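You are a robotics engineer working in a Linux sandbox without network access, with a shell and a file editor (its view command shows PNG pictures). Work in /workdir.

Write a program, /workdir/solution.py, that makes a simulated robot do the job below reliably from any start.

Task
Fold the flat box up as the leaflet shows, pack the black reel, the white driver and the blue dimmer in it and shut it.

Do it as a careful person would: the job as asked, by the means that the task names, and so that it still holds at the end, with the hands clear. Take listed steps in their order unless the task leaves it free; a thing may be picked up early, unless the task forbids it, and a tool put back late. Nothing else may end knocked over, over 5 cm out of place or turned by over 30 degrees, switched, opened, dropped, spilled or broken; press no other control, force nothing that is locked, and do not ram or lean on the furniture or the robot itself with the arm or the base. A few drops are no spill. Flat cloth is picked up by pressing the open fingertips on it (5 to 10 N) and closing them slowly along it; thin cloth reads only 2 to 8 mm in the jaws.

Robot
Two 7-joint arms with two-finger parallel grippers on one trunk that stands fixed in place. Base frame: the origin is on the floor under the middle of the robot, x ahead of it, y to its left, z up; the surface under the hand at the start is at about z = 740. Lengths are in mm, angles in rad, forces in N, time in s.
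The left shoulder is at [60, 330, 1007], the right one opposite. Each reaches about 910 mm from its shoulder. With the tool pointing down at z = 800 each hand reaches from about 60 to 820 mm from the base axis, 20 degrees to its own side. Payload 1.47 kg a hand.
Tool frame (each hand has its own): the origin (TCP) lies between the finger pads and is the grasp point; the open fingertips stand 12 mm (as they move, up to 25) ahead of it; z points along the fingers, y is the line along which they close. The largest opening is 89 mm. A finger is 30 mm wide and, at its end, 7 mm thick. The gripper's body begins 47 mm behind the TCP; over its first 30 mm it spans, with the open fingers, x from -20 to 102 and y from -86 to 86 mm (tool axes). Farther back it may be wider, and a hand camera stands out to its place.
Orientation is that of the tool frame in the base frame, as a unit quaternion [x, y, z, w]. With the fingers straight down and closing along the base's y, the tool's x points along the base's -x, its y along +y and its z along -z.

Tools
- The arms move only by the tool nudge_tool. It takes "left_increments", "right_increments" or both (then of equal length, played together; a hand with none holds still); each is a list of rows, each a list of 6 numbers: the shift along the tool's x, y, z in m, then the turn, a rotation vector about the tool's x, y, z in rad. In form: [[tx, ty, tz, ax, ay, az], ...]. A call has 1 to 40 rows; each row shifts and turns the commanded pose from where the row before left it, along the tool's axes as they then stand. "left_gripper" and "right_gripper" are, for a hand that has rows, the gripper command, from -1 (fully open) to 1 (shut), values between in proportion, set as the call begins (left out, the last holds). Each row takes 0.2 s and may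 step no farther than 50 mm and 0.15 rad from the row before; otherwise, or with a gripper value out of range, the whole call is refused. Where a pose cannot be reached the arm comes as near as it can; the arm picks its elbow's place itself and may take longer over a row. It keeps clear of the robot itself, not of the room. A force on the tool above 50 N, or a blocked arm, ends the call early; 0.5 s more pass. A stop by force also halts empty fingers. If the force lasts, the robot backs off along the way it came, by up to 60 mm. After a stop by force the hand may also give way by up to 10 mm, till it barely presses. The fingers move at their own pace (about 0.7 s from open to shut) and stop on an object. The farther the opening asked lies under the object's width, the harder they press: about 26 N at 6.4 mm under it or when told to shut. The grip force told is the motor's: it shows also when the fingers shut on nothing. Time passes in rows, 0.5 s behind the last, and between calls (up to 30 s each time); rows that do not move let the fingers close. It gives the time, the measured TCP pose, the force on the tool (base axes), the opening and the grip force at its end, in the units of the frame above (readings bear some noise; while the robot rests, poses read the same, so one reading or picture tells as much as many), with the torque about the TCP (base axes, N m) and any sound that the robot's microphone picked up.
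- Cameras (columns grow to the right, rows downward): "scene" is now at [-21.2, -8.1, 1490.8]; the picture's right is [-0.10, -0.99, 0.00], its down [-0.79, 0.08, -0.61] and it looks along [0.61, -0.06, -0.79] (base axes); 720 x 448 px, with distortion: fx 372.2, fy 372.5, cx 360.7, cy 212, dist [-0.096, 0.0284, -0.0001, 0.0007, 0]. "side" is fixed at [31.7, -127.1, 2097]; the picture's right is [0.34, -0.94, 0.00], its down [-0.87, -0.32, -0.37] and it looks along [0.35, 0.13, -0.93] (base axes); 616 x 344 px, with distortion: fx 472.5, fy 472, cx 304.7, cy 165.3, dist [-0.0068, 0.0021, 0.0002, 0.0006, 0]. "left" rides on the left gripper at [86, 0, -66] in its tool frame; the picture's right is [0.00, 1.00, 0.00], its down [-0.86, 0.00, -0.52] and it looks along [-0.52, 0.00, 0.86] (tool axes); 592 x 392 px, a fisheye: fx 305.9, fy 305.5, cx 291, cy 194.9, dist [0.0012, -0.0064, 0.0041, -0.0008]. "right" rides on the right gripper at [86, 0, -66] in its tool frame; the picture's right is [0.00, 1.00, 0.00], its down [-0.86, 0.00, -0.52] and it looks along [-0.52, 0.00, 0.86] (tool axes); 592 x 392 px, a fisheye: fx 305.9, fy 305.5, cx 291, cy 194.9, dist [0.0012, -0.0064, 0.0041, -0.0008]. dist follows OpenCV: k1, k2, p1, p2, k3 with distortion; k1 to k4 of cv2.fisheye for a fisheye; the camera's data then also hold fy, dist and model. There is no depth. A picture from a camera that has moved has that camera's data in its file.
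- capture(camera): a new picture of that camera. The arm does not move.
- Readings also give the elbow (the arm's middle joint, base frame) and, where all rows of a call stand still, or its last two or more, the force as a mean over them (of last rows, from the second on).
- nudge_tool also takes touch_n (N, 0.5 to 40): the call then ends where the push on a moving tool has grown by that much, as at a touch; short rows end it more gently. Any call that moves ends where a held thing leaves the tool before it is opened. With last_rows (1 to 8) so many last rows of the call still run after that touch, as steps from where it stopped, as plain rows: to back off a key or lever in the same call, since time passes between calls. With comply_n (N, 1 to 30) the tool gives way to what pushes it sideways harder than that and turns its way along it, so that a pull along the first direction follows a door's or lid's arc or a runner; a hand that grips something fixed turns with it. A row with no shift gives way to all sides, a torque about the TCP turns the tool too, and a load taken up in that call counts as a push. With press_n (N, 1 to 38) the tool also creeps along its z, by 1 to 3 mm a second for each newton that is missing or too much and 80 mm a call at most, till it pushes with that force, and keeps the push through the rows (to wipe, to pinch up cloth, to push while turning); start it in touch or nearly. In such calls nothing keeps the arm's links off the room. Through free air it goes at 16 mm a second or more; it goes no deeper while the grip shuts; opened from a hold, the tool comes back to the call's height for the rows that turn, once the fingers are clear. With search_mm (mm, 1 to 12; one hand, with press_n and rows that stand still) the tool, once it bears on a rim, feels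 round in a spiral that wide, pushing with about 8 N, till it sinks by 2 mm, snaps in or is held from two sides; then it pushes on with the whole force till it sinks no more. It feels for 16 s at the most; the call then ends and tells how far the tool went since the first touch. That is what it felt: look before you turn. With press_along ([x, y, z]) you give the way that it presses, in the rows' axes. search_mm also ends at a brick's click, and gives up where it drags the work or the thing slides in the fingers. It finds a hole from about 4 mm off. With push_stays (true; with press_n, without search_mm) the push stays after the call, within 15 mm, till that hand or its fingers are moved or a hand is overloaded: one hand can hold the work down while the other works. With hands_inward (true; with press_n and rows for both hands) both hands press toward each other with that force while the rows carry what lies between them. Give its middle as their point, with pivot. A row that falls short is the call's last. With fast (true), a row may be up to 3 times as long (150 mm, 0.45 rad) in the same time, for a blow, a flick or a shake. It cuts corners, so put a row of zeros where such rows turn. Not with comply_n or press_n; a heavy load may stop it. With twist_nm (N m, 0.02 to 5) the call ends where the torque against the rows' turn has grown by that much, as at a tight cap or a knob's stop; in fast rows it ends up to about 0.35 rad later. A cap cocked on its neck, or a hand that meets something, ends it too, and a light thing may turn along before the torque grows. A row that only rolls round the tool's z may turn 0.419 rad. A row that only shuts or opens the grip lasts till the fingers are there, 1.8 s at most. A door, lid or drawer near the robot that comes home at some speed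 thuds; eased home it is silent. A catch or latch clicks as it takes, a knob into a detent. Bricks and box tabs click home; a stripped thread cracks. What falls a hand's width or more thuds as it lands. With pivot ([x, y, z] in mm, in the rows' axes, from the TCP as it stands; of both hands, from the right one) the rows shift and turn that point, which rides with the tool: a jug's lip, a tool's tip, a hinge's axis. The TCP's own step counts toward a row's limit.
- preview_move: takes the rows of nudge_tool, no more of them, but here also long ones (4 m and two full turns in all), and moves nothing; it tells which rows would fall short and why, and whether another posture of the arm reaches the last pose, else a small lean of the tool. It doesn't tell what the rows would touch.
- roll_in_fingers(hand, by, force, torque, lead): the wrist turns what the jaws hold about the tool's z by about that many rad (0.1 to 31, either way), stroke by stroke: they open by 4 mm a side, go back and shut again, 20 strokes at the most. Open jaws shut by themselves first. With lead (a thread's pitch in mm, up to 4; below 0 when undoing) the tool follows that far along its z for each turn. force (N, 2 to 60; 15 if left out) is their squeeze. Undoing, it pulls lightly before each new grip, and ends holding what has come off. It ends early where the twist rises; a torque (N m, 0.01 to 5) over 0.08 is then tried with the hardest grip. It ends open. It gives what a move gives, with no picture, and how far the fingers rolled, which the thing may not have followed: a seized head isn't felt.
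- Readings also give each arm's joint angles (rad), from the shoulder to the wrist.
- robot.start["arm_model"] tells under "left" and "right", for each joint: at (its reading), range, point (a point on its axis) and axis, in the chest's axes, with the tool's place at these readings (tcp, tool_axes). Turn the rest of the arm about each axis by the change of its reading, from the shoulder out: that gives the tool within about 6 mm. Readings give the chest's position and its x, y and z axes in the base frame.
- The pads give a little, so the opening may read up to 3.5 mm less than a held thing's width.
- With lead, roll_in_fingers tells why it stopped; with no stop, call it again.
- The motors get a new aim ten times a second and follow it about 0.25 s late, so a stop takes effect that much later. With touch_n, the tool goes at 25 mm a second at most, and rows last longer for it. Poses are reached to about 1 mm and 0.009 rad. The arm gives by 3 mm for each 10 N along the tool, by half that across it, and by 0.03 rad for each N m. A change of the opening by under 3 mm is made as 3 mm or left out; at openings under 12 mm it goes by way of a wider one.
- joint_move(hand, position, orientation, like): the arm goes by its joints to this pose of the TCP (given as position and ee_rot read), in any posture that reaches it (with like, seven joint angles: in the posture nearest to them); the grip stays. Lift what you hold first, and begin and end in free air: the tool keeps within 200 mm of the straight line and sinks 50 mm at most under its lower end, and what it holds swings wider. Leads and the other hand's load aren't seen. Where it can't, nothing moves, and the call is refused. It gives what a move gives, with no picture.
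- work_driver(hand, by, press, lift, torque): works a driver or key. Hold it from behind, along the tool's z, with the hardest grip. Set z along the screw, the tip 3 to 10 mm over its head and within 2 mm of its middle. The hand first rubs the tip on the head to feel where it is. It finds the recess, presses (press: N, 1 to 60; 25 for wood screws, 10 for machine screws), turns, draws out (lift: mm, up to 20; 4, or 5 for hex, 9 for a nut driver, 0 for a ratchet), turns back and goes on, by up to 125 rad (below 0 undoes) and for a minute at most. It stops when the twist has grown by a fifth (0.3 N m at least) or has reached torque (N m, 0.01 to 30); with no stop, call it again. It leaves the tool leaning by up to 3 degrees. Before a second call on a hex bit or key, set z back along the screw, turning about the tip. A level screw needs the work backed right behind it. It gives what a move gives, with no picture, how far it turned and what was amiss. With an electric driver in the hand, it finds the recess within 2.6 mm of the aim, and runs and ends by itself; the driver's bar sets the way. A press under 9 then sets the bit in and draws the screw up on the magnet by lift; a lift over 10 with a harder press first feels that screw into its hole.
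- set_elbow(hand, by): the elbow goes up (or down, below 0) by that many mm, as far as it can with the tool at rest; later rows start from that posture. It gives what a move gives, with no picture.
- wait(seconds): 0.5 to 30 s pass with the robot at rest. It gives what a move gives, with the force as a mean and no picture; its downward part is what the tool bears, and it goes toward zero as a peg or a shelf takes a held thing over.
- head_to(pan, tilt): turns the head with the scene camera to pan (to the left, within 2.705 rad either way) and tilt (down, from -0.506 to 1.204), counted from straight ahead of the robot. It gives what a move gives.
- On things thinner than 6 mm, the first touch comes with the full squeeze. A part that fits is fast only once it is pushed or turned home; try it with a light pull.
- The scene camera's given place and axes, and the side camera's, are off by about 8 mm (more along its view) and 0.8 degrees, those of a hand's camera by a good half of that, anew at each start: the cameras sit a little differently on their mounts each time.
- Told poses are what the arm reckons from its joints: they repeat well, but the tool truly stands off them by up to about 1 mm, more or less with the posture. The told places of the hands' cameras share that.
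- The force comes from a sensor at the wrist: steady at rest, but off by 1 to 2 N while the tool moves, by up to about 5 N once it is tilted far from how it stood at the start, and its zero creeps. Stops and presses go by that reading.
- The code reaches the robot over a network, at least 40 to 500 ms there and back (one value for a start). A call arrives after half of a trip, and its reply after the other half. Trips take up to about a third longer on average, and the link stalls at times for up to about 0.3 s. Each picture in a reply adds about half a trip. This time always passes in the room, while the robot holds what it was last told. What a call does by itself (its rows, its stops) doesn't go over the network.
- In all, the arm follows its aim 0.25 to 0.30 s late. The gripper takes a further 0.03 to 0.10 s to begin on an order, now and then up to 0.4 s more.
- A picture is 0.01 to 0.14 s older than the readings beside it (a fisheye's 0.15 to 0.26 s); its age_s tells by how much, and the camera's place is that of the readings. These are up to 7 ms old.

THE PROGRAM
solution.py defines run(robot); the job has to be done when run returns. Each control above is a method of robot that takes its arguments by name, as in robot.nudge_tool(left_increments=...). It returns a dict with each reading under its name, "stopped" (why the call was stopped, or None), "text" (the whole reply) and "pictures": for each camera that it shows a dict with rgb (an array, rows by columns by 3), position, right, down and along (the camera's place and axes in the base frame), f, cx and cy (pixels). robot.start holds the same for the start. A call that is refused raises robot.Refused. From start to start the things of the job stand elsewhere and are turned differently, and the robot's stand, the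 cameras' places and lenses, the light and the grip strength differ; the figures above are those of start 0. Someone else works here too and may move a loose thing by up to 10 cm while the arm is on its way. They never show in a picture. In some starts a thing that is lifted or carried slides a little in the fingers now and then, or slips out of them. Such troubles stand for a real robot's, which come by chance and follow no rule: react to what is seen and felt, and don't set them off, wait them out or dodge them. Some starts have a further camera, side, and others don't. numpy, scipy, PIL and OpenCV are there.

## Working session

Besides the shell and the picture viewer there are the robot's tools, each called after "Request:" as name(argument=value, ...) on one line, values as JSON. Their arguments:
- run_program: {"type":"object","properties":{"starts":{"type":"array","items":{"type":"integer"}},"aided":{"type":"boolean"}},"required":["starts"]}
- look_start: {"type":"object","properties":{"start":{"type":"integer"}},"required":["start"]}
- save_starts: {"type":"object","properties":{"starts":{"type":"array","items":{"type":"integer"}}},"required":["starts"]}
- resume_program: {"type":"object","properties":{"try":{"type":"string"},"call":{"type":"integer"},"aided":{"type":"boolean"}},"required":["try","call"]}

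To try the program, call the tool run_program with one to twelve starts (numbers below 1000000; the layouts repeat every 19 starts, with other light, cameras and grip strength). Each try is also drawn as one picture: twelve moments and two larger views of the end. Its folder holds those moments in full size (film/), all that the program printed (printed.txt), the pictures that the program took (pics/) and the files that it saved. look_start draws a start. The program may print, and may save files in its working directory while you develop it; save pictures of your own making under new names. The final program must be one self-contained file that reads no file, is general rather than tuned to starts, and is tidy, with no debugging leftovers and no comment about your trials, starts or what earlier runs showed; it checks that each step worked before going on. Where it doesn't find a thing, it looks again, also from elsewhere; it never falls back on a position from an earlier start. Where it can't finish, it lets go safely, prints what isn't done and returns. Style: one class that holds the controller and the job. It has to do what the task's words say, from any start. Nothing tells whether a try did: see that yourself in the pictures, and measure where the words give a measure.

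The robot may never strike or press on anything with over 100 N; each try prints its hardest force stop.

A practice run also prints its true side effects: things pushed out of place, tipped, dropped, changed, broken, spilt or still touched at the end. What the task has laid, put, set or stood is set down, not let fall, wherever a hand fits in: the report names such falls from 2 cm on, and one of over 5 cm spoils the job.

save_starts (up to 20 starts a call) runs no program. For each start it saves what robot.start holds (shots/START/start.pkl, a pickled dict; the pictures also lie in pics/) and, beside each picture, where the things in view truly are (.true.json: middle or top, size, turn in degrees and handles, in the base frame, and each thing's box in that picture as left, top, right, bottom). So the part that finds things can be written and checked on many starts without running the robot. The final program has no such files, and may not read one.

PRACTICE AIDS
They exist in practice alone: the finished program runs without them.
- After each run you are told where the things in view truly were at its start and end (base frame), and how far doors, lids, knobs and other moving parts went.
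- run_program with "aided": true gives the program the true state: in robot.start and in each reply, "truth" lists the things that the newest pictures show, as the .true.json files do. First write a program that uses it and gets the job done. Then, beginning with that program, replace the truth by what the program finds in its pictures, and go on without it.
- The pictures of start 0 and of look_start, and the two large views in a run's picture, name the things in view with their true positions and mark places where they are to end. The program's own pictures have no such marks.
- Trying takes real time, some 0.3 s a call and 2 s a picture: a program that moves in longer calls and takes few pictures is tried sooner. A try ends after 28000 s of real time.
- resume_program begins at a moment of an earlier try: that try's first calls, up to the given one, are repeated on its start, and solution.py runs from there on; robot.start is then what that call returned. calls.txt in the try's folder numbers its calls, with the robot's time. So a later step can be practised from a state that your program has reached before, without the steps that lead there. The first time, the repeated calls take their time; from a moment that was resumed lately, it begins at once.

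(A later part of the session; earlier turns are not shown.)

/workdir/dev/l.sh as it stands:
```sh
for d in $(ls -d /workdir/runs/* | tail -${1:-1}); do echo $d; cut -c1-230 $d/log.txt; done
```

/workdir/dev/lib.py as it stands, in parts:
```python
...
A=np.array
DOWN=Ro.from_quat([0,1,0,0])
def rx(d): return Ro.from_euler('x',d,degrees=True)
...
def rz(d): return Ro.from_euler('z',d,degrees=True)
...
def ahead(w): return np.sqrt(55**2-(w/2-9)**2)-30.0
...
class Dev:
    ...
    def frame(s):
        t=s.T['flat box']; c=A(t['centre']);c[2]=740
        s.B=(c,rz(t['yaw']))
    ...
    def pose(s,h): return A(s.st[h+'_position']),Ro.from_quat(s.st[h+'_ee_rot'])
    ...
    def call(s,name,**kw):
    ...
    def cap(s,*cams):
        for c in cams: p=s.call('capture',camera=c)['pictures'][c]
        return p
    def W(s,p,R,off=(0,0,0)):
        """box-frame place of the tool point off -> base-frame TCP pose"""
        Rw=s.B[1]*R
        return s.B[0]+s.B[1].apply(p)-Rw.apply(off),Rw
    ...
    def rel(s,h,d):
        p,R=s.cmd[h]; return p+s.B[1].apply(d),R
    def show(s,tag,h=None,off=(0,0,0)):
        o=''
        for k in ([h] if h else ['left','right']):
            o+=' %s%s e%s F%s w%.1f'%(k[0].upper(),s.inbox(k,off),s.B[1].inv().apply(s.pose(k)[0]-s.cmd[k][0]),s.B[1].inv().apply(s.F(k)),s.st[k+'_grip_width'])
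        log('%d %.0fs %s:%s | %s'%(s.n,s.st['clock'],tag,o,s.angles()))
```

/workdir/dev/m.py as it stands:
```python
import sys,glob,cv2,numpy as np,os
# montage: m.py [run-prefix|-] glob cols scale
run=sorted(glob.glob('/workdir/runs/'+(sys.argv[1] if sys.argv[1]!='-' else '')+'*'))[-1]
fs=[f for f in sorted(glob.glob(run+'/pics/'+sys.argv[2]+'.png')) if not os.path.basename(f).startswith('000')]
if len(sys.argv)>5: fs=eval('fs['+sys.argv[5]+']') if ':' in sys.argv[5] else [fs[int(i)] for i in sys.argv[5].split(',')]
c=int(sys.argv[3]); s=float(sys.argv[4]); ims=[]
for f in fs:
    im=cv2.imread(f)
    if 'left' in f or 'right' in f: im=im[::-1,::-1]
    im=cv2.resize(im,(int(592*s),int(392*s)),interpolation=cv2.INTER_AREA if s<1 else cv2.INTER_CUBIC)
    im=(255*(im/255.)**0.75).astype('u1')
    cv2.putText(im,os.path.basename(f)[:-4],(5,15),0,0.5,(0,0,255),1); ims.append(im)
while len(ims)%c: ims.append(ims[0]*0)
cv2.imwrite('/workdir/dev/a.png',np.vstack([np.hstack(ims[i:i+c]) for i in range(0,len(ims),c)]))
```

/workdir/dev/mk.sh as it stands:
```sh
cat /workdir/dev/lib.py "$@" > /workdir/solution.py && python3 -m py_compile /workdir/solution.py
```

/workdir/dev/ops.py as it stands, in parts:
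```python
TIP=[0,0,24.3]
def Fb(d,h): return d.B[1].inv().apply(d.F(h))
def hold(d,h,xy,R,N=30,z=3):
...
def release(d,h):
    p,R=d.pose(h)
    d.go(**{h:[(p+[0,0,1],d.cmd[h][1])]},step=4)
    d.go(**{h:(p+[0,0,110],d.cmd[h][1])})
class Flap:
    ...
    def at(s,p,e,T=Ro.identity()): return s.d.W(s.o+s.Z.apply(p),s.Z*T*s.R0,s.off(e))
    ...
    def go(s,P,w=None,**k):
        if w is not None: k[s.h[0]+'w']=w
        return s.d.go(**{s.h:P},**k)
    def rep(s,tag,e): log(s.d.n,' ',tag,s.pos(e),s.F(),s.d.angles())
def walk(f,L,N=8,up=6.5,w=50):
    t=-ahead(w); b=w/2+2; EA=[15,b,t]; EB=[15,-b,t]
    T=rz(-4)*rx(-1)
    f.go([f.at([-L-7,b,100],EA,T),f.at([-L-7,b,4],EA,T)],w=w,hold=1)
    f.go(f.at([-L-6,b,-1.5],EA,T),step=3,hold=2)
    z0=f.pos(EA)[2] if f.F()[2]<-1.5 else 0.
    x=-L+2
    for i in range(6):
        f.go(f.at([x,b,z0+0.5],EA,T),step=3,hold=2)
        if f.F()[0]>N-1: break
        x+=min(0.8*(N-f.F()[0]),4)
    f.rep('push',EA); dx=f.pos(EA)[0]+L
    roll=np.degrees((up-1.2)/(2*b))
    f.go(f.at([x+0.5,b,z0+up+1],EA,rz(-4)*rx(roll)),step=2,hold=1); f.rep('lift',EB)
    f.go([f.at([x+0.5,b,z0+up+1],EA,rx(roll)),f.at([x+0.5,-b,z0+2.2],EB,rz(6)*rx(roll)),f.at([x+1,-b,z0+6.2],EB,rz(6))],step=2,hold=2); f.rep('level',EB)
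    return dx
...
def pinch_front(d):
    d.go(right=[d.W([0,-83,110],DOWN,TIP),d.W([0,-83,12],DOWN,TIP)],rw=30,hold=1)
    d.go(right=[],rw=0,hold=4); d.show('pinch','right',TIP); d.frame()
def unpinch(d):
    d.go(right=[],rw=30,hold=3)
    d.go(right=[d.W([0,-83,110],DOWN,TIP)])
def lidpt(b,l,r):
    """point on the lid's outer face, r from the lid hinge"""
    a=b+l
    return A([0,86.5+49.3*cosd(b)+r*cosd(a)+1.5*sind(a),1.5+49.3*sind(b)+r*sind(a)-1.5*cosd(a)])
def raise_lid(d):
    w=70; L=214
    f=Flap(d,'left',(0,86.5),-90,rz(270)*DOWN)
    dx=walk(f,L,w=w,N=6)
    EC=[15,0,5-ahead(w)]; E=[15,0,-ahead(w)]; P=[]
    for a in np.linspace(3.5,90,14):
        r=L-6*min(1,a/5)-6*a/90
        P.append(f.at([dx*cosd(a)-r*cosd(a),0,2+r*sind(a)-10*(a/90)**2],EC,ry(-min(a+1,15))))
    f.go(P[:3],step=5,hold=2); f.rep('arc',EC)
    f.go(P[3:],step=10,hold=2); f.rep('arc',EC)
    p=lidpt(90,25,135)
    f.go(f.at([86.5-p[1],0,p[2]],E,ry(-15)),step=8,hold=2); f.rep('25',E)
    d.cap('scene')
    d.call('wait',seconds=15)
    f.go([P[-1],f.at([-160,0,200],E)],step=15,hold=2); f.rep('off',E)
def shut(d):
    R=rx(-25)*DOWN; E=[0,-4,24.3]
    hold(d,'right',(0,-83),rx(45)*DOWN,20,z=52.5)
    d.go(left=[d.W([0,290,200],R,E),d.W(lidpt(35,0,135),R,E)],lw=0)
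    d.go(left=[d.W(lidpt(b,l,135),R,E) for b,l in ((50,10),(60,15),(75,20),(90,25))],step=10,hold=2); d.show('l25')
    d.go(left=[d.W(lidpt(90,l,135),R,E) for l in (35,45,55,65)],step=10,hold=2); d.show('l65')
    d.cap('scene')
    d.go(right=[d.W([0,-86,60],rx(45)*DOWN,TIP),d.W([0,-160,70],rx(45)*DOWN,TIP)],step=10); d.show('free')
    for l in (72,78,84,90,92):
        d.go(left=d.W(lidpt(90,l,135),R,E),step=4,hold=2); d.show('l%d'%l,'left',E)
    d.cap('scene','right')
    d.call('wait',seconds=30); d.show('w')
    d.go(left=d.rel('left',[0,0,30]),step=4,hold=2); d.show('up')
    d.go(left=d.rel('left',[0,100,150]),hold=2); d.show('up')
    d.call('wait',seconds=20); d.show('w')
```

View /workdir/dev/a.png

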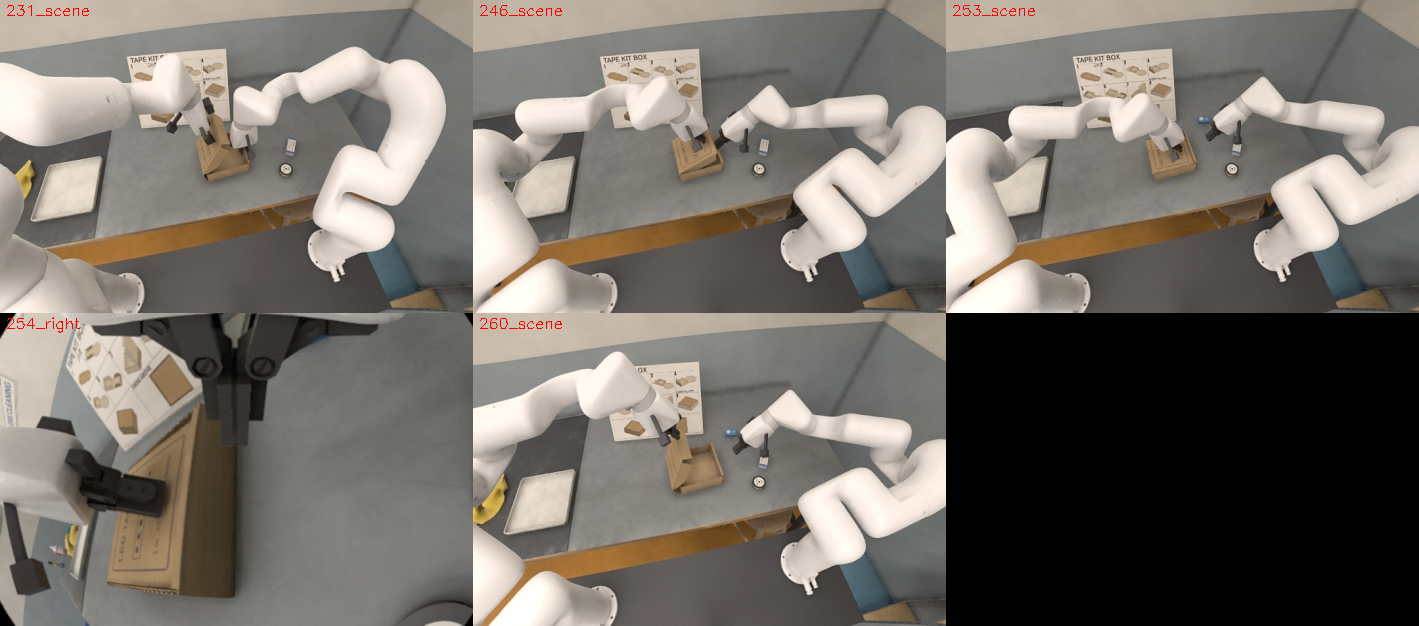

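```bash
cd /workdir
cat > dev/e10.py <<'EOF'
def run(robot):
    d=Dev(robot); d.frame(); d.show('start'); E=[0,-4,24.3]
    d.go(left=d.rel('left',[0,-20,0]),step=4,hold=2)
    for i in range(5):
        F=Fb(d,'left')
        d.go(left=d.rel('left',[.5*F[0],.5*F[1],-4]),step=2,hold=3); d.show('p','left',E)
    d.cap('right')
    d.go(left=d.rel('left',[0,0,25]),step=4,hold=2); d.show('up','left',E)
    d.go(left=d.rel('left',[0,0,25]),step=4,hold=2); d.show('up','left',E)
EOF
sh dev/mk.sh dev/ops.py dev/e10.py
```

```text
(no output)
```

Request:
resume_program(try="runs/023_start7", call=207, aided=true)

```text
start 7: the program ran to its end; ended at 574 s after 9 calls; force stops 0; side effects: kit box lid is still touched; picture: runs/024_start7/film.png
truly, at the start (base frame, mm): flat box middle [457.0, 28.0, 741.0], turned 5.0 degrees; black reel middle [365.0, -288.0, 748.0], turned -18.0 degrees; flat box inside top [457.0, 30.0, 743.0], turned 5.0 degrees; white driver middle [465.0, -347.0, 749.0], turned 151.0 degrees; blue dimmer middle [636.0, -242.0, 749.0], turned -98.0 degrees; flat box back wall middle [448.0, 139.0, 741.0], turned to -0.0 degrees (shut 90.0, open 0.0); flat box right back ear middle [553.0, 148.0, 741.0], turned to 0.0 degrees (shut 90.0, open 0.0); flat box right side middle [563.0, 38.0, 741.0], turned to 0.0 degrees (shut 90.0, open 0.0); flat box left back ear middle [342.0, 130.0, 741.0], turned to 0.0 degrees (shut 90.0, open 0.0); flat box left side middle [351.0, 19.0, 741.0], turned to 0.0 degrees (shut 90.0, open 0.0); flat box lid middle [438.0, 245.0, 741.0], turned to 0.0 degrees (shut 90.0, open 0.0); flat box front wall middle [467.0, -82.0, 741.0], turned to -0.0 degrees (shut 90.0, open 0.0);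 flat box right lid wing middle [534.0, 256.0, 741.0], turned to 0.0 degrees (shut 90.0, open 0.0); flat box left lid wing middle [343.0, 240.0, 741.0], turned to 0.0 degrees (shut 90.0, open 0.0); flat box wall top middle [469.0, -110.0, 741.0], turned to -0.0 degrees (shut 90.0, open 0.0); flat box right front ear middle [572.0, -75.0, 741.0], turned to -0.0 degrees (shut 90.0, open 0.0)
truly, at the end (base frame, mm): flat box middle [473.0, -71.0, 741.0], turned 5.0 degrees; black reel middle [365.0, -288.0, 748.0], turned -18.0 degrees; flat box inside top [473.0, -70.0, 743.0], turned 5.0 degrees; white driver middle [465.0, -347.0, 749.0], turned 151.0 degrees; blue dimmer middle [636.0, -242.0, 749.0], turned -98.0 degrees; flat box lid middle [472.0, -62.0, 806.0], turned to 82.6 degrees (shut 90.0, open 0.0); flat box lid flap middle [478.0, -142.0, 801.0], turned to 99.0 degrees (shut 90.0, open 0.0); flat box wall top middle [479.0, -154.0, 791.0], turned to 82.0 degrees (shut 90.0, open 0.0); flat box inner wall middle [479.0, -151.0, 767.0], turned to 97.1 degrees (shut 90.0, open 0.0); flat box front wall middle [480.0, -158.0, 766.0], turned to 89.5 degrees (shut 90.0, open 0.0); flat box left lid wing middle [397.0, -75.0, 788.0], turned to 95.5 degrees (shut 90.0, open 0.0); flat box right lid wing middle [547.0, -63.0, 788.0], turned to 95.3 degrees (shut 90.0, open 0.0); flat box right front ear middle [531.0, -150.0, 766.0], turned to 89.6 degrees (shut 90.0, open 0.0); flat box left side middle [392.0, -78.0, 766.0], turned to 90.4 degrees (shut 90.0, open 0.0); flat box right side middle [554.0, -65.0, 766.0], turned to 90.4 degrees (shut 90.0, open 0.0); flat box back wall middle [466.0, 17.0, 766.0], turned to 86.5 degrees (shut 90.0, open 0.0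)
truly, parts that move: flat box back wall turns from 90 (shut) to 0 (open) degrees: -0 at the start, -0 to 90.8 on the way, 86.5 at the end; flat box right back ear turns from 90 (shut) to 0 (open) degrees: 0 at the start, 0 to 91.9 on the way, 91.8 at the end; flat box right side turns from 90 (shut) to 0 (open) degrees: 0 at the start, 0 to 90.4 on the way, 90.4 at the end; flat box left back ear turns from 90 (shut) to 0 (open) degrees: 0 at the start, 0 to 95 on the way, 94.9 at the end; flat box left side turns from 90 (shut) to 0 (open) degrees: 0 at the start, 0 to 90.4 on the way, 90.4 at the end; flat box lid turns from 90 (shut) to 0 (open) degrees: 0 at the start, 0 to 94.2 on the way, 82.6 at the end; flat box front wall turns from 90 (shut) to 0 (open) degrees: -0 at the start, -0 to 90.1 on the way, 89.5 at the end; flat box right lid wing turns from 90 (shut) to 0 (open) degrees: 0 at the start, 0 to 95.4 on the way, 95.3 at the end
```

```bash
cd /workdir && sh dev/l.sh
```

```text
/workdir/runs/024_start7
0 556s start: L[ -1.4 -32.9  69.7] e[0. 0. 0.] F[0.4 0.8 3.9] w0.0 R[  -1.  -174.6   87.4] e[0. 0. 0.] F[ 1.  -0.3 -0.5] w0.0 | box[472, -55, 741] y5 t0 BW=90.6 FW=89.5 IW=97.1 LW=95.6 LS=90.4 LID=92 LF=99.5 RFE=89.6 RW=95.4 RS=90
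2 561s p: L[ -1.2 -66.   48.9] e[ 0.1 -0.   3.4] F[-0.5  2.2  9.6] w0.0 | box[474, -74, 741] y5 t0
3 563s p: L[ -1.2 -66.   48.4] e[ 0.2 -1.1  6.9] F[ 0.1  3.3 13.7] w0.0 | 
4 565s p: L[ -1.4 -65.8  48.1] e[ 0.  -2.3 10.4] F[-0.5  2.2 18.7] w0.0 | LF=100.6
5 566s p: L[ -1.4 -65.8  47.8] e[ 0.3 -3.4 14.1] F[ 0.2  1.8 23.4] w0.0 | 
6 568s p: L[ -1.4 -66.   47.7] e[ 0.2 -4.4 17.9] F[-1.1  2.6 29.1] w0.0 | LF=102.2
8 571s up: L[ -1.6 -60.7  51.4] e[ 0.1  0.3 -3. ] F[ 0.5 -0.4  0.7] w0.0 | box[473, -71, 741] y5 t0 BW=87.6 LID=94.2 LF=99
9 574s up: L[ -1.7 -60.9  79.6] e[-0.   0.2  0.2] F[ 1.  -0.2  0.3] w0.0 | BW=86.5 LID=82.6
```

```bash
cd /workdir
python3 - <<'EOF'
s=open('/workdir/dev/ops.py').read()
s=s[:s.index('def shut')]+'''def servo(d,n=3,tol=1.0,fmax=20,**T):
    c=dict(T); d.go(**T,step=4,hold=2)
    for i in range(n):
        e={h:T[h][0]-d.pose(h)[0] for h in T}
        if max(np.linalg.norm(v) for v in e.values())<tol or max(np.linalg.norm(d.F(h)) for h in T)>fmax: break
        c={h:(c[h][0]+e[h],c[h][1]) for h in T}; d.go(**c,step=4,hold=2)
def shut(d):
    R=rx(-25)*DOWN; E=[0,-4,24.3]; RH=rx(60)*DOWN
    hold(d,'right',(0,-81),RH,15,z=52.5)
    d.go(left=[d.W([0,300,230],R,E),d.W(lidpt(30,0,135),R,E)],lw=0)
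    d.go(left=[d.W(lidpt(b,l,135),R,E) for b,l in ((40,10),(60,15),(75,20),(90,25))],step=10,hold=2); d.show('l25')
    d.go(left=[d.W(lidpt(90,l,135),R,E) for l in (35,45,55)],step=10,hold=2); d.show('l55')
    w=80; EF=[0,-w/2-1,ahead(w)]; ER=[0,w/2,ahead(w)]
    d.go(left=d.W(lidpt(90,55,100),R,EF),lw=w,step=5,hold=2); d.show('open')
    def vee(l,zr=38):
        rr=np.linspace(20,100,161); q=A([lidpt(90,l,r) for r in rr])-[0,88,zr]
        q=q[np.argmin(abs(np.linalg.norm(q,axis=1)-w-1))]
        return d.W([0,88,zr],rx(-np.degrees(np.arctan2(q[2],-q[1])))*DOWN,ER)
    p,Rv=vee(58)
    d.go(left=[(p+d.B[1].apply([0,10,0]),Rv),vee(64)],step=6,hold=2); d.show('vee','left',ER)
    d.cap('scene')
    RT=rx(50)*DOWN; ET=[0,4.5,24.3]
    d.go(right=[d.W([0,-86,62],RH,TIP),d.W([0,-125,62],RH,TIP),d.W([0,-120,92],RT,ET)],step=10); d.show('free')
    d.go(left=vee(71),step=4,hold=2); d.show('71','left',ER); d.cap('right')
    d.go(right=d.W([0,-88,83],RT,ET),step=5,hold=2); d.show('t1','right',ET)
    servo(d,left=vee(71),right=d.W([0,-73,77],RT,ET)); d.show('t2'); d.cap('right')
    def both(l,z):
        o={h:d.cmd[h][0]-d.pose(h)[0] for h in ('left','right')}
        a=vee(l); b=d.W([0,-73.5,z],RT,ET)
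        d.go(left=(a[0]+o['left'],a[1]),right=(b[0]+o['right'],b[1]),step=3,hold=2); d.show('t%d'%l)
    both(76,67); both(81,63); d.cap('right')
    d.go(left=vee(82),right=d.W([0,-100,66],RT,ET),step=4,hold=2); d.show('t5')
    d.go(left=vee(91),step=3,turn=0.03,hold=2); d.show('t6')
    d.go(left=d.rel('left',[0,15,15]),step=4,hold=2); d.show('up')
    d.go(left=d.rel('left',[0,100,150]),hold=2); d.show('up')
    d.call('wait',seconds=30); d.show('w'); d.cap('right')
    d.call('wait',seconds=30); d.show('w')
'''
open('/workdir/dev/ops.py','w').write(s)
EOF
cat > dev/e9.py <<'EOF'
def run(robot):
    d=Dev(robot); d.frame(); d.show('start'); h='right'
    d.go(left=[d.rel('left',[0,40,10]),d.rel('left',[0,40,100])])
    release(d,'right'); d.show('flap')
    pinch_front(d)
    raise_lid(d)
    unpinch(d)
    d.go(left=[d.W([0,350,250],rz(a)*DOWN) for a in (270,180,90,0)])
    d.show('raised')
    shut(d)
    d.cap('scene')
    d.show('end')
EOF
sh dev/mk.sh dev/ops.py dev/e9.py
```

```text
(no output)
```

Request:
resume_program(try="runs/022_start7", call=165, aided=true)

```text
start 7: the program ran to its end; ended at 609 s after 52 calls; force stops 0; side effects: none; picture: runs/025_start7/film.png
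truly, at the start (base frame, mm): flat box middle [457.0, 28.0, 741.0], turned 5.0 degrees; black reel middle [365.0, -288.0, 748.0], turned -18.0 degrees; flat box inside top [457.0, 30.0, 743.0], turned 5.0 degrees; white driver middle [465.0, -347.0, 749.0], turned 151.0 degrees; blue dimmer middle [636.0, -242.0, 749.0], turned -98.0 degrees; flat box back wall middle [448.0, 139.0, 741.0], turned to -0.0 degrees (shut 90.0, open 0.0); flat box right back ear middle [553.0, 148.0, 741.0], turned to 0.0 degrees (shut 90.0, open 0.0); flat box right side middle [563.0, 38.0, 741.0], turned to 0.0 degrees (shut 90.0, open 0.0); flat box left back ear middle [342.0, 130.0, 741.0], turned to 0.0 degrees (shut 90.0, open 0.0); flat box left side middle [351.0, 19.0, 741.0], turned to 0.0 degrees (shut 90.0, open 0.0); flat box lid middle [438.0, 245.0, 741.0], turned to 0.0 degrees (shut 90.0, open 0.0); flat box front wall middle [467.0, -82.0, 741.0], turned to -0.0 degrees (shut 90.0, open 0.0); flat box right lid wing middle [534.0, 256.0, 741.0], turned to 0.0 degrees (shut 90.0, open 0.0); flat box left lid wing middle [343.0, 240.0, 741.0], turned to 0.0 degrees (shut 90.0, open 0.0); flat box wall top middle [469.0, -110.0, 741.0], turned to -0.0 degrees (shut 90.0, open 0.0); flat box right front ear middle [572.0, -75.0, 741.0], turned to -0.0 degrees (shut 90.0, open 0.0)
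truly, at the end (base frame, mm): flat box middle [470.0, -53.0, 742.0], turned 5.0 degrees; black reel middle [365.0, -288.0, 748.0], turned -18.0 degrees; flat box inside top [470.0, -52.0, 743.0], turned 5.0 degrees; white driver middle [465.0, -347.0, 749.0], turned 151.0 degrees; blue dimmer middle [636.0, -242.0, 749.0], turned -98.0 degrees; flat box wall top middle [478.0, -137.0, 791.0], turned to 81.7 degrees (shut 90.0, open 0.0); flat box front wall middle [478.0, -140.0, 766.0], turned to 89.5 degrees (shut 90.0, open 0.0); flat box inner wall middle [477.0, -133.0, 767.0], turned to 97.3 degrees (shut 90.0, open 0.0); flat box left front ear middle [426.0, -141.0, 766.0], turned to 89.6 degrees (shut 90.0, open 0.0); flat box left side middle [389.0, -61.0, 766.0], turned to 90.4 degrees (shut 90.0, open 0.0); flat box right side middle [551.0, -46.0, 766.0], turned to 90.4 degrees (shut 90.0, open 0.0); flat box left back ear middle [409.0, 22.0, 766.0], turned to 94.9 degrees (shut 90.0, open 0.0); flat box right back ear middle [516.0, 34.0, 766.0], turned to 91.8 degrees (shut 90.0, open 0.0); flat box right lid wing middle [525.0, 173.0, 760.0], turned to 95.4 degrees (shut 90.0, open 0.0); flat box left lid wing middle [375.0, 159.0, 760.0], turned to 95.6 degrees (shut 90.0, open 0.0); flat box lid middle [450.0, 163.0, 742.0], turned to -0.0 degrees (shut 90.0, open 0.0)
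truly, parts that move: flat box back wall turns from 90 (shut) to 0 (open) degrees: -0 at the start, -0.4 to 0.1 on the way, 0 at the end; flat box right back ear turns from 90 (shut) to 0 (open) degrees: 0 at the start, 0 to 91.9 on the way, 91.8 at the end; flat box right side turns from 90 (shut) to 0 (open) degrees: 0 at the start, 0 to 90.4 on the way, 90.4 at the end; flat box left back ear turns from 90 (shut) to 0 (open) degrees: 0 at the start, 0 to 95 on the way, 94.9 at the end; flat box left side turns from 90 (shut) to 0 (open) degrees: 0 at the start, 0 to 90.4 on the way, 90.4 at the end; flat box lid turns from 90 (shut) to 0 (open) degrees: 0 at the start, -0.3 to 0.1 on the way, -0 at the end; flat box front wall turns from 90 (shut) to 0 (open) degrees: -0 at the start, -0 to 89.7 on the way, 89.5 at the end; flat box right lid wing turns from 90 (shut) to 0 (open) degrees: 0 at the start, 0 to 163.8 on the way, 95.4 at the end
```

```bash
cd /workdir && sh dev/l.sh; python3 dev/m.py - '*' 3 0.8 -6:
```

```text
/workdir/runs/025_start7
0 421s start: L[ -0.1 322.3  43. ] e[0. 0. 0.] F[0.3 4.6 2.4] w50.0 R[ -2.8 176.3  23.8] e[0. 0. 0.] F[-0.3 -0.5 28.2] w0.0 | box[471, -53, 742] y5 t0 IW=98.1 LBE=95 LW=95.6 LS=90.4 LF=85.5 RBE=91.9 RW=95.4 RS=90.4 WT=80.9
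3 426s flap: L[  0.9 359.2 142.1] e[ 1.  -3.1 -0.9] F[ 0.4 -0.3  0.4] w49.7 R[ -4.7 172.4 113.8] e[ -1.9  -4.  -20. ] F[ 1.1 -0.2  0.1] w0.0 | box[469, -57, 742] y5 t0 LF=41.9
5 431s pinch: R[ -0.  -82.8  11.3] e[-0.  -0.1  0. ] F[-0.5  0.1  0.4] w9.4 | box[469, -53, 742] y5 t0 FW=89.6 IW=98.9 LFE=89.6
13   push [-192.3   36.3    3.7] [ 1.1  0.  -2.7] box[470, -53, 742] y5 t0 LF=2.1
14   lift [-193.1  -37.6    5. ] [-1.7  0.1 -2.2] box[469, -52, 742] y5 t0 LF=9.4
15   level [-188.1  -38.1    8.6] [-0.3 -0.4 -0.2] LF=13.7
16   arc [-177.3    0.1   61.4] [-0.2 -0.5 -0.2] 
17   arc [  0.4   1.3 194.2] [-0.2 -0.5 -0.4] box[469, -53, 742] y5 t0
18   25 [ 55.7  -0.5 174.1] [-0.2 -0.6 -0.3] box[469, -52, 742] y5 t0
21   off [-159.9   -0.1  200.8] [-0.4 -0.4 -0. ] 
25 496s raised: L[  0.2 350.3 249.5] e[ 0.2  0.3 -0.5] F[ 0.3 -0.3  0.1] w69.6 R[ -0.4 -83.6 134.7] e[-0.4 -0.6  0.4] F[-0.3  0.1  0. ] w30.4 | box[470, -53, 742] y5 t0 IW=97.3 WT=81.7
29 504s hold: R[ -0.1 -80.6  55.6] e[0.8 1.6 7.5] F[ 0.7  0.8 13.2] w0.0 | 
31 513s l25: L[  1.5  45.2 194. ] e[ 1.5  0.5 -0.1] F[ 0.6 -0.2  0.3] w0.0 R[  -1.1 -101.9   67.5] e[0.9 1.4 7.5] F[ 0.7  0.4 13.2] w0.0 | 
32 516s l55: L[ -0.4  -9.5 149.7] e[-0.4 -0.2 -0.1] F[ 0.6 -0.2  0.5] w0.0 R[  -1.1 -101.9   67.5] e[0.9 1.4 7.5] F[ 0.5  0.3 13.2] w0.0 | 
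33 520s open: L[ -0.7  49.1 106. ] e[-0.7  0.  -0. ] F[ 0.6 -0.3  0.5] w79.4 R[  -1.  -102.1   67.4] e[1.  1.2 7.4] F[ 0.5  0.1 13.3] w0.0 | 
34 523s vee: L[ 0.2 88.5 38.3] e[0.2 0.6 0.3] F[ 0.7 -0.1  0.4] w79.4 | 
36 527s free: L[ 0.4 64.6 73.7] e[0.4 0.7 0.2] F[ 0.6 -0.1  0.6] w79.4 R[  -0.  -141.1  104. ] e[-0.   0.4 -0.2] F[ 0.5 -0.4 -0.2] w0.0 | 
37 528s 71: L[ 0.2 88.  38.1] e[0.2 0.  0. ] F[0.6 0.  0.6] w79.4 | 
39 531s t1: R[  0.3 -88.4  83.5] e[ 0.4 -0.3  0.5] F[ 0.4 -0.5  0.1] w0.0 | 
40 533s t2: L[ 0.  60.2 70.5] e[ 0.   0.1 -0.1] F[ 0.7 -0.1  0.5] w79.4 R[ -0.3 -93.9  89.5] e[-0.3  0.6  0.3] F[ 0.6 -0.7 -0.1] w0.0 | 
42 535s t76: L[ 0.2 56.9 68.5] e[ 0.2 -0.5  0.3] F[ 0.5 -0.   0.4] w79.4 R[ -0.3 -95.5  79. ] e[-0.6  0.   0.2] F[ 0.3 -0.3  0.1] w0.0 | 
43 537s t81: L[ 0.  55.5 65.4] e[ 0.2 -0.1  0.2] F[ 0.6 -0.1  0.3] w79.4 R[  1.  -94.8  74.7] e[ 0.4  0.3 -0.3] F[ 0.7 -0.4  0.1] w0.0 | 
45 540s t5: L[-0.  55.7 64.4] e[-0.   1.  -0.6] F[ 0.7 -0.2  0.4] w79.4 R[  -0.3 -121.8   78. ] e[-0.3 -0.3 -0.2] F[ 0.6 -0.1 -0.5] w0.0 | 
46 542s t6: L[-0.4 50.5 59.8] e[-0.4 -0.4  0.2] F[ 0.4 -0.   0.2] w79.4 R[  -0.3 -121.8   78. ] e[-0.3 -0.3 -0.2] F[ 0.7 -0.1 -0.4] w0.0 | 
47 544s up: L[ 0.1 65.9 74.5] e[ 0.1 -0.  -0.1] F[ 0.6 -0.3  0.2] w79.4 R[  -0.3 -121.8   78. ] e[-0.3 -0.3 -0.2] F[ 0.8 -0.1 -0.4] w0.0 | 
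48 547s up: L[ -0.2 167.  224.4] e[-0.2  1.  -0.2] F[ 0.5 -0.3  0.1] w79.4 R[  -0.3 -121.5   78. ] e[-0.3 -0.  -0.2] F[ 0.9 -0.4 -0.2] w0.0 | 
49 577s w: L[ -0.2 167.  224.3] e[-0.2  1.  -0.3] F[ 0.7 -0.4  0.2] w79.4 R[  -0.3 -121.6   78. ] e[-0.3 -0.1 -0.2] F[ 1.1 -0.4  0. ] w0.0 | 
51 608s w: L[ -0.2 167.  224.3] e[-0.2  1.  -0.3] F[ 0.6 -0.4  0. ] w79.4 R[  -0.3 -121.6   78. ] e[-0.3 -0.1 -0.2] F[ 1.  -0.3 -0.2] w0.0 | 
52 608s end: L[ -0.2 167.  224.3] e[-0.2  1.  -0.3] F[ 0.6 -0.4  0. ] w79.4 R[  -0.3 -121.6   78. ] e[-0.3 -0.1 -0.2] F[ 1.  -0.3 -0.2] w0.0 | 
```

View /workdir/dev/a.png

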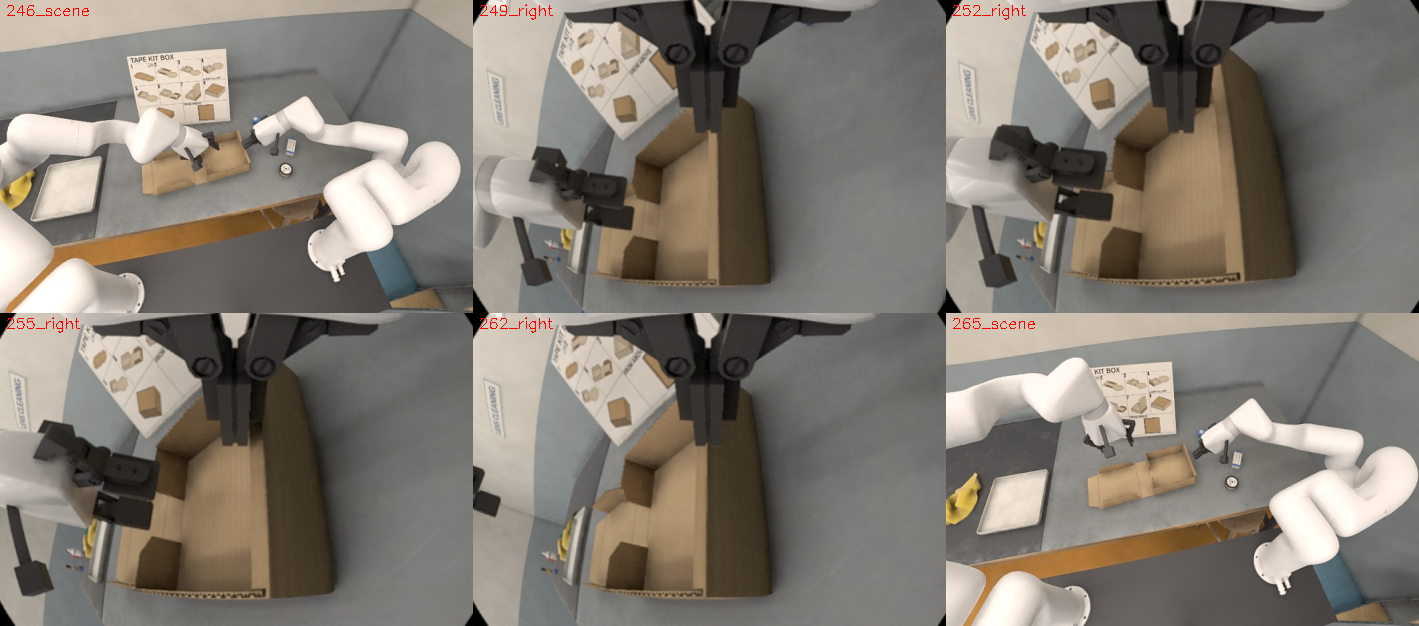

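```bash
cd /workdir && python3 - <<'EOF'
s=open('/workdir/dev/ops.py').read()
s=s.replace("def walk(f,L,N=8,up=6.5,w=50):","def walk(f,L,N=8,up=6.5,w=50,out=7):").replace("f.at([-L-7,b,100],EA,T),f.at([-L-7,b,4],EA,T)","f.at([-L-out,b,100],EA,T),f.at([-L-out,b,4],EA,T)").replace("f.at([-L-6,b,-1.5]","f.at([-L-out+1,b,-1.5]")
s=s.replace("dx=walk(f,L,w=w,N=6)","dx=walk(f,L,w=w,N=8,out=42)")
open('/workdir/dev/ops.py','w').write(s)
EOF
sh dev/mk.sh dev/ops.py dev/e9.py
```

```text
(no output)
```

Request:
resume_program(try="runs/022_start7", call=165, aided=true)

```text
start 7: the program ran to its end; ended at 610 s after 51 calls; force stops 0; side effects: none; picture: runs/026_start7/film.png
truly, at the start (base frame, mm): flat box middle [457.0, 28.0, 741.0], turned 5.0 degrees; black reel middle [365.0, -288.0, 748.0], turned -18.0 degrees; flat box inside top [457.0, 30.0, 743.0], turned 5.0 degrees; white driver middle [465.0, -347.0, 749.0], turned 151.0 degrees; blue dimmer middle [636.0, -242.0, 749.0], turned -98.0 degrees; flat box back wall middle [448.0, 139.0, 741.0], turned to -0.0 degrees (shut 90.0, open 0.0); flat box right back ear middle [553.0, 148.0, 741.0], turned to 0.0 degrees (shut 90.0, open 0.0); flat box right side middle [563.0, 38.0, 741.0], turned to 0.0 degrees (shut 90.0, open 0.0); flat box left back ear middle [342.0, 130.0, 741.0], turned to 0.0 degrees (shut 90.0, open 0.0); flat box left side middle [351.0, 19.0, 741.0], turned to 0.0 degrees (shut 90.0, open 0.0); flat box lid middle [438.0, 245.0, 741.0], turned to 0.0 degrees (shut 90.0, open 0.0); flat box front wall middle [467.0, -82.0, 741.0], turned to -0.0 degrees (shut 90.0, open 0.0); flat box right lid wing middle [534.0, 256.0, 741.0], turned to 0.0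 degrees (shut 90.0, open 0.0); flat box left lid wing middle [343.0, 240.0, 741.0], turned to 0.0 degrees (shut 90.0, open 0.0); flat box wall top middle [469.0, -110.0, 741.0], turned to -0.0 degrees (shut 90.0, open 0.0); flat box right front ear middle [572.0, -75.0, 741.0], turned to -0.0 degrees (shut 90.0, open 0.0)
truly, at the end (base frame, mm): flat box middle [469.0, -58.0, 741.0], turned 5.0 degrees; black reel middle [365.0, -288.0, 748.0], turned -18.0 degrees; white driver middle [465.0, -347.0, 749.0], turned 151.0 degrees; blue dimmer middle [636.0, -242.0, 749.0], turned -98.0 degrees; flat box wall top middle [476.0, -141.0, 791.0], turned to 81.9 degrees (shut 90.0, open 0.0); flat box front wall middle [476.0, -144.0, 766.0], turned to 89.5 degrees (shut 90.0, open 0.0); flat box inner wall middle [476.0, -137.0, 767.0], turned to 97.2 degrees (shut 90.0, open 0.0); flat box lid flap middle [475.0, -133.0, 770.0], turned to 87.0 degrees (shut 90.0, open 0.0); flat box lid middle [469.0, -51.0, 790.0], turned to 92.7 degrees (shut 90.0, open 0.0); flat box right lid wing middle [544.0, -48.0, 771.0], turned to 94.8 degrees (shut 90.0, open 0.0); flat box left lid wing middle [394.0, -60.0, 771.0], turned to 95.0 degrees (shut 90.0, open 0.0); flat box right side middle [550.0, -51.0, 766.0], turned to 90.4 degrees (shut 90.0, open 0.0); flat box left side middle [388.0, -64.0, 766.0], turned to 90.4 degrees (shut 90.0, open 0.0); flat box back wall middle [462.0, 30.0, 766.0], turned to 87.4 degrees (shut 90.0, open 0.0); flat box left back ear middle [409.0, 21.0, 766.0], turned to 89.5 degrees (shut 90.0, open 0.0); box leaflet middle [780.0, 84.0, 873.0], turned -96.0 degrees
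truly, parts that move: flat box back wall turns from 90 (shut) to 0 (open) degrees: -0 at the start, -0 to 90.6 on the way, 87.4 at the end; flat box right back ear turns from 90 (shut) to 0 (open) degrees: 0 at the start, 0 to 91.9 on the way, 91.8 at the end; flat box right side turns from 90 (shut) to 0 (open) degrees: 0 at the start, 0 to 90.4 on the way, 90.4 at the end; flat box left back ear turns from 90 (shut) to 0 (open) degrees: 0 at the start, 0 to 95 on the way, 89.5 at the end; flat box left side turns from 90 (shut) to 0 (open) degrees: 0 at the start, 0 to 90.4 on the way, 90.4 at the end; flat box lid turns from 90 (shut) to 0 (open) degrees: 0 at the start, 0 to 92.7 on the way, 92.7 at the end; flat box front wall turns from 90 (shut) to 0 (open) degrees: -0 at the start, -0 to 89.5 on the way, 89.5 at the end; flat box right lid wing turns from 90 (shut) to 0 (open) degrees: 0 at the start, 0 to 95.4 on the way, 94.8 at the end
```

```bash
cd /workdir && sh dev/l.sh | sed 's/ e\[[^]]*\]//g'; python3 dev/m.py - '*' 3 0.8 -6:
```

```text
/workdir/runs/026_start7
0 421s start: L[ -0.1 322.3  43. ] F[0.3 4.6 2.4] w50.0 R[ -2.8 176.3  23.8] F[-0.3 -0.5 28.2] w0.0 | box[471, -53, 742] y5 t0 IW=98.1 LBE=95 LW=95.6 LS=90.4 LF=85.5 RBE=91.9 RW=95.4 RS=90.4 WT=80.9
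3 426s flap: L[  0.6 359.  142.2] F[ 0.4 -0.3  0.3] w49.7 R[ -4.5 172.2 113.8] F[ 0.8 -0.2  0. ] w0.0 | box[469, -57, 742] y5 t0 LF=41.9
5 431s pinch: R[  0.8 -81.9  11.3] F[-0.3  0.2  0.2] w9.1 | box[469, -52, 742] y5 t0 IW=98.9
10   push [-210.8   38.2    0.4] [ 7.1  0.6 -4.4] box[470, -55, 742] y5 t0 LF=91.5
11   lift [-214.5  -35.9    0.8] [ 6.2 -0.9 -0.6] box[470, -56, 742] y5 t0 LID=1.9 LF=89.2
12   level [-208.8  -38.2    4.5] [ 7.4  0.3 -0.5] LID=3.3
13   arc [-197.3    0.4   60.6] [ 7.3 -0.3 -2. ] box[470, -57, 742] y5 t0 BW=6.8 LID=13.7 LF=56.9
14   arc [  0.6   1.1 192.5] [ 0.4 -0.4 -0.6] box[469, -52, 742] y5 t0 BW=57.5 LID=44.2 LF=51.4 WT=81.7
15   25 [ 55.9  -0.6 173.9] [ 0.3 -0.3 -0.7] BW=73.8 LID=45.9
18   off [-160.3    0.2  199.5] [-0.5 -0.3 -0.1] BW=35.2 LID=22.4
22 494s raised: L[  0. 350. 251.] F[ 0.3 -0.3  0. ] w69.6 R[ -0.  -82.7 134.1] F[0.1 0.2 0.1] w30.4 | box[469, -53, 741] y5 t0 IW=97.3
26 502s hold: R[ -0.2 -79.9  55.5] F[-0.7 -1.  13.6] w0.0 | 
28 510s l25: L[  0.9  44.5 194.6] F[0.6 0.1 0.9] w0.0 R[  -0.  -100.1   67.4] F[-0.3 -1.  13.8] w0.0 | box[469, -53, 742] y5 t0 BW=78.5 LID=40.2
29 513s l55: L[  0.2  -8.1 150.1] F[0.8 0.2 0.9] w0.0 R[  -0.  -100.2   67.4] F[-0.4 -1.1 13.9] w0.0 | BW=90.6 LID=54
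30 517s open: L[  0.5  50.2 105.9] F[0.9 0.5 0.8] w80.5 R[   0.1 -100.2   67.4] F[-0.5 -1.1 14. ] w0.0 | 
31 521s vee: L[ 0.3 88.4 36.8] F[0.9 0.1 2. ] w80.8 | box[470, -53, 741] y5 t0 LID=63
33 524s free: L[ 0.3 64.7 72.4] F[0.7 0.1 1.7] w80.8 R[   0.3 -140.2  104.5] F[ 0.9 -0.3 -0.2] w0.0 | 
34 526s 71: L[ 1.  88.1 37. ] F[ 0.6 -0.1  1.6] w80.8 | box[470, -56, 741] y5 t0 LID=69.3
36 529s t1: R[ -0.5 -88.4  83.1] F[ 0.8 -1.3  0.5] w0.0 | box[470, -55, 741] y5 t0 BW=88.2 FW=89.5 LID=72.8 LF=67.2
38 533s t2: L[ 0.  60.9 70.1] F[0.7 3.7 1.5] w80.8 R[ -0.1 -95.2  89.4] F[ 0.4 -3.6  0.2] w0.0 | box[469, -54, 741] y5 t0 BW=85.8 LBE=93.1 LID=75.3 LF=91.6
40 535s t76: L[ 0.1 57.4 69.3] F[0.8 3.4 2.1] w80.8 R[ -0.1 -94.4  79.3] F[ 0.3 -3.7 -0.1] w0.0 | box[470, -55, 741] y5 t0 BW=86.7 LID=77.8 LF=99.1
41 537s t81: L[ 0.2 54.2 67.3] F[0.9 3.9 6.3] w81.9 R[ -0.4 -94.9  73.9] F[ 0.8 -3.8 -2. ] w0.0 | LID=81.2 LF=101.7
  ! 43 nudge_tool ['stopped in row 4 (left hand): the held thing left the tool; the commanded pose is now the measured one']
44 540s t5: L[ 0.  54.2 65.1] F[0.6 0.1 1.4] w80.1 R[  -0.1 -121.6   77.7] F[ 1.  -0.4 -0.3] w0.0 | box[469, -57, 741] y5 t0 LBE=89.9 LID=84.3 LF=91.4
45 542s t6: L[-0.4 50.8 60.3] F[ 0.3 -0.   1.2] w80.1 R[  -0.2 -121.5   77.7] F[ 1.  -0.4 -0.3] w0.0 | box[469, -58, 741] y5 t0 BW=87.4 LID=92.7 LF=87
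46 546s up: L[-0.1 66.4 75.8] F[ 0.6 -0.4  0. ] w80.1 R[  -0.1 -121.5   77.7] F[ 1.1 -0.4 -0.3] w0.0 | 
47 548s up: L[ -0.2 166.  224.8] F[ 0.6 -0.3  0.1] w80.1 R[  -0.2 -121.4   77.7] F[ 1.1 -0.1 -0.3] w0.0 | 
48 578s w: L[ -0.2 165.9 224.9] F[ 0.6 -0.3  0. ] w80.1 R[  -0.1 -121.5   77.7] F[ 1.3 -0.1 -0.2] w0.0 | 
50 610s w: L[ -0.1 165.8 224.9] F[ 0.6 -0.1 -0.1] w80.1 R[  -0.2 -121.4   77.7] F[ 1.2 -0.1 -0.4] w0.0 | 
51 610s end: L[ -0.1 165.8 224.9] F[ 0.6 -0.1 -0.1] w80.1 R[  -0.2 -121.4   77.7] F[ 1.2 -0.1 -0.4] w0.0 | 
```

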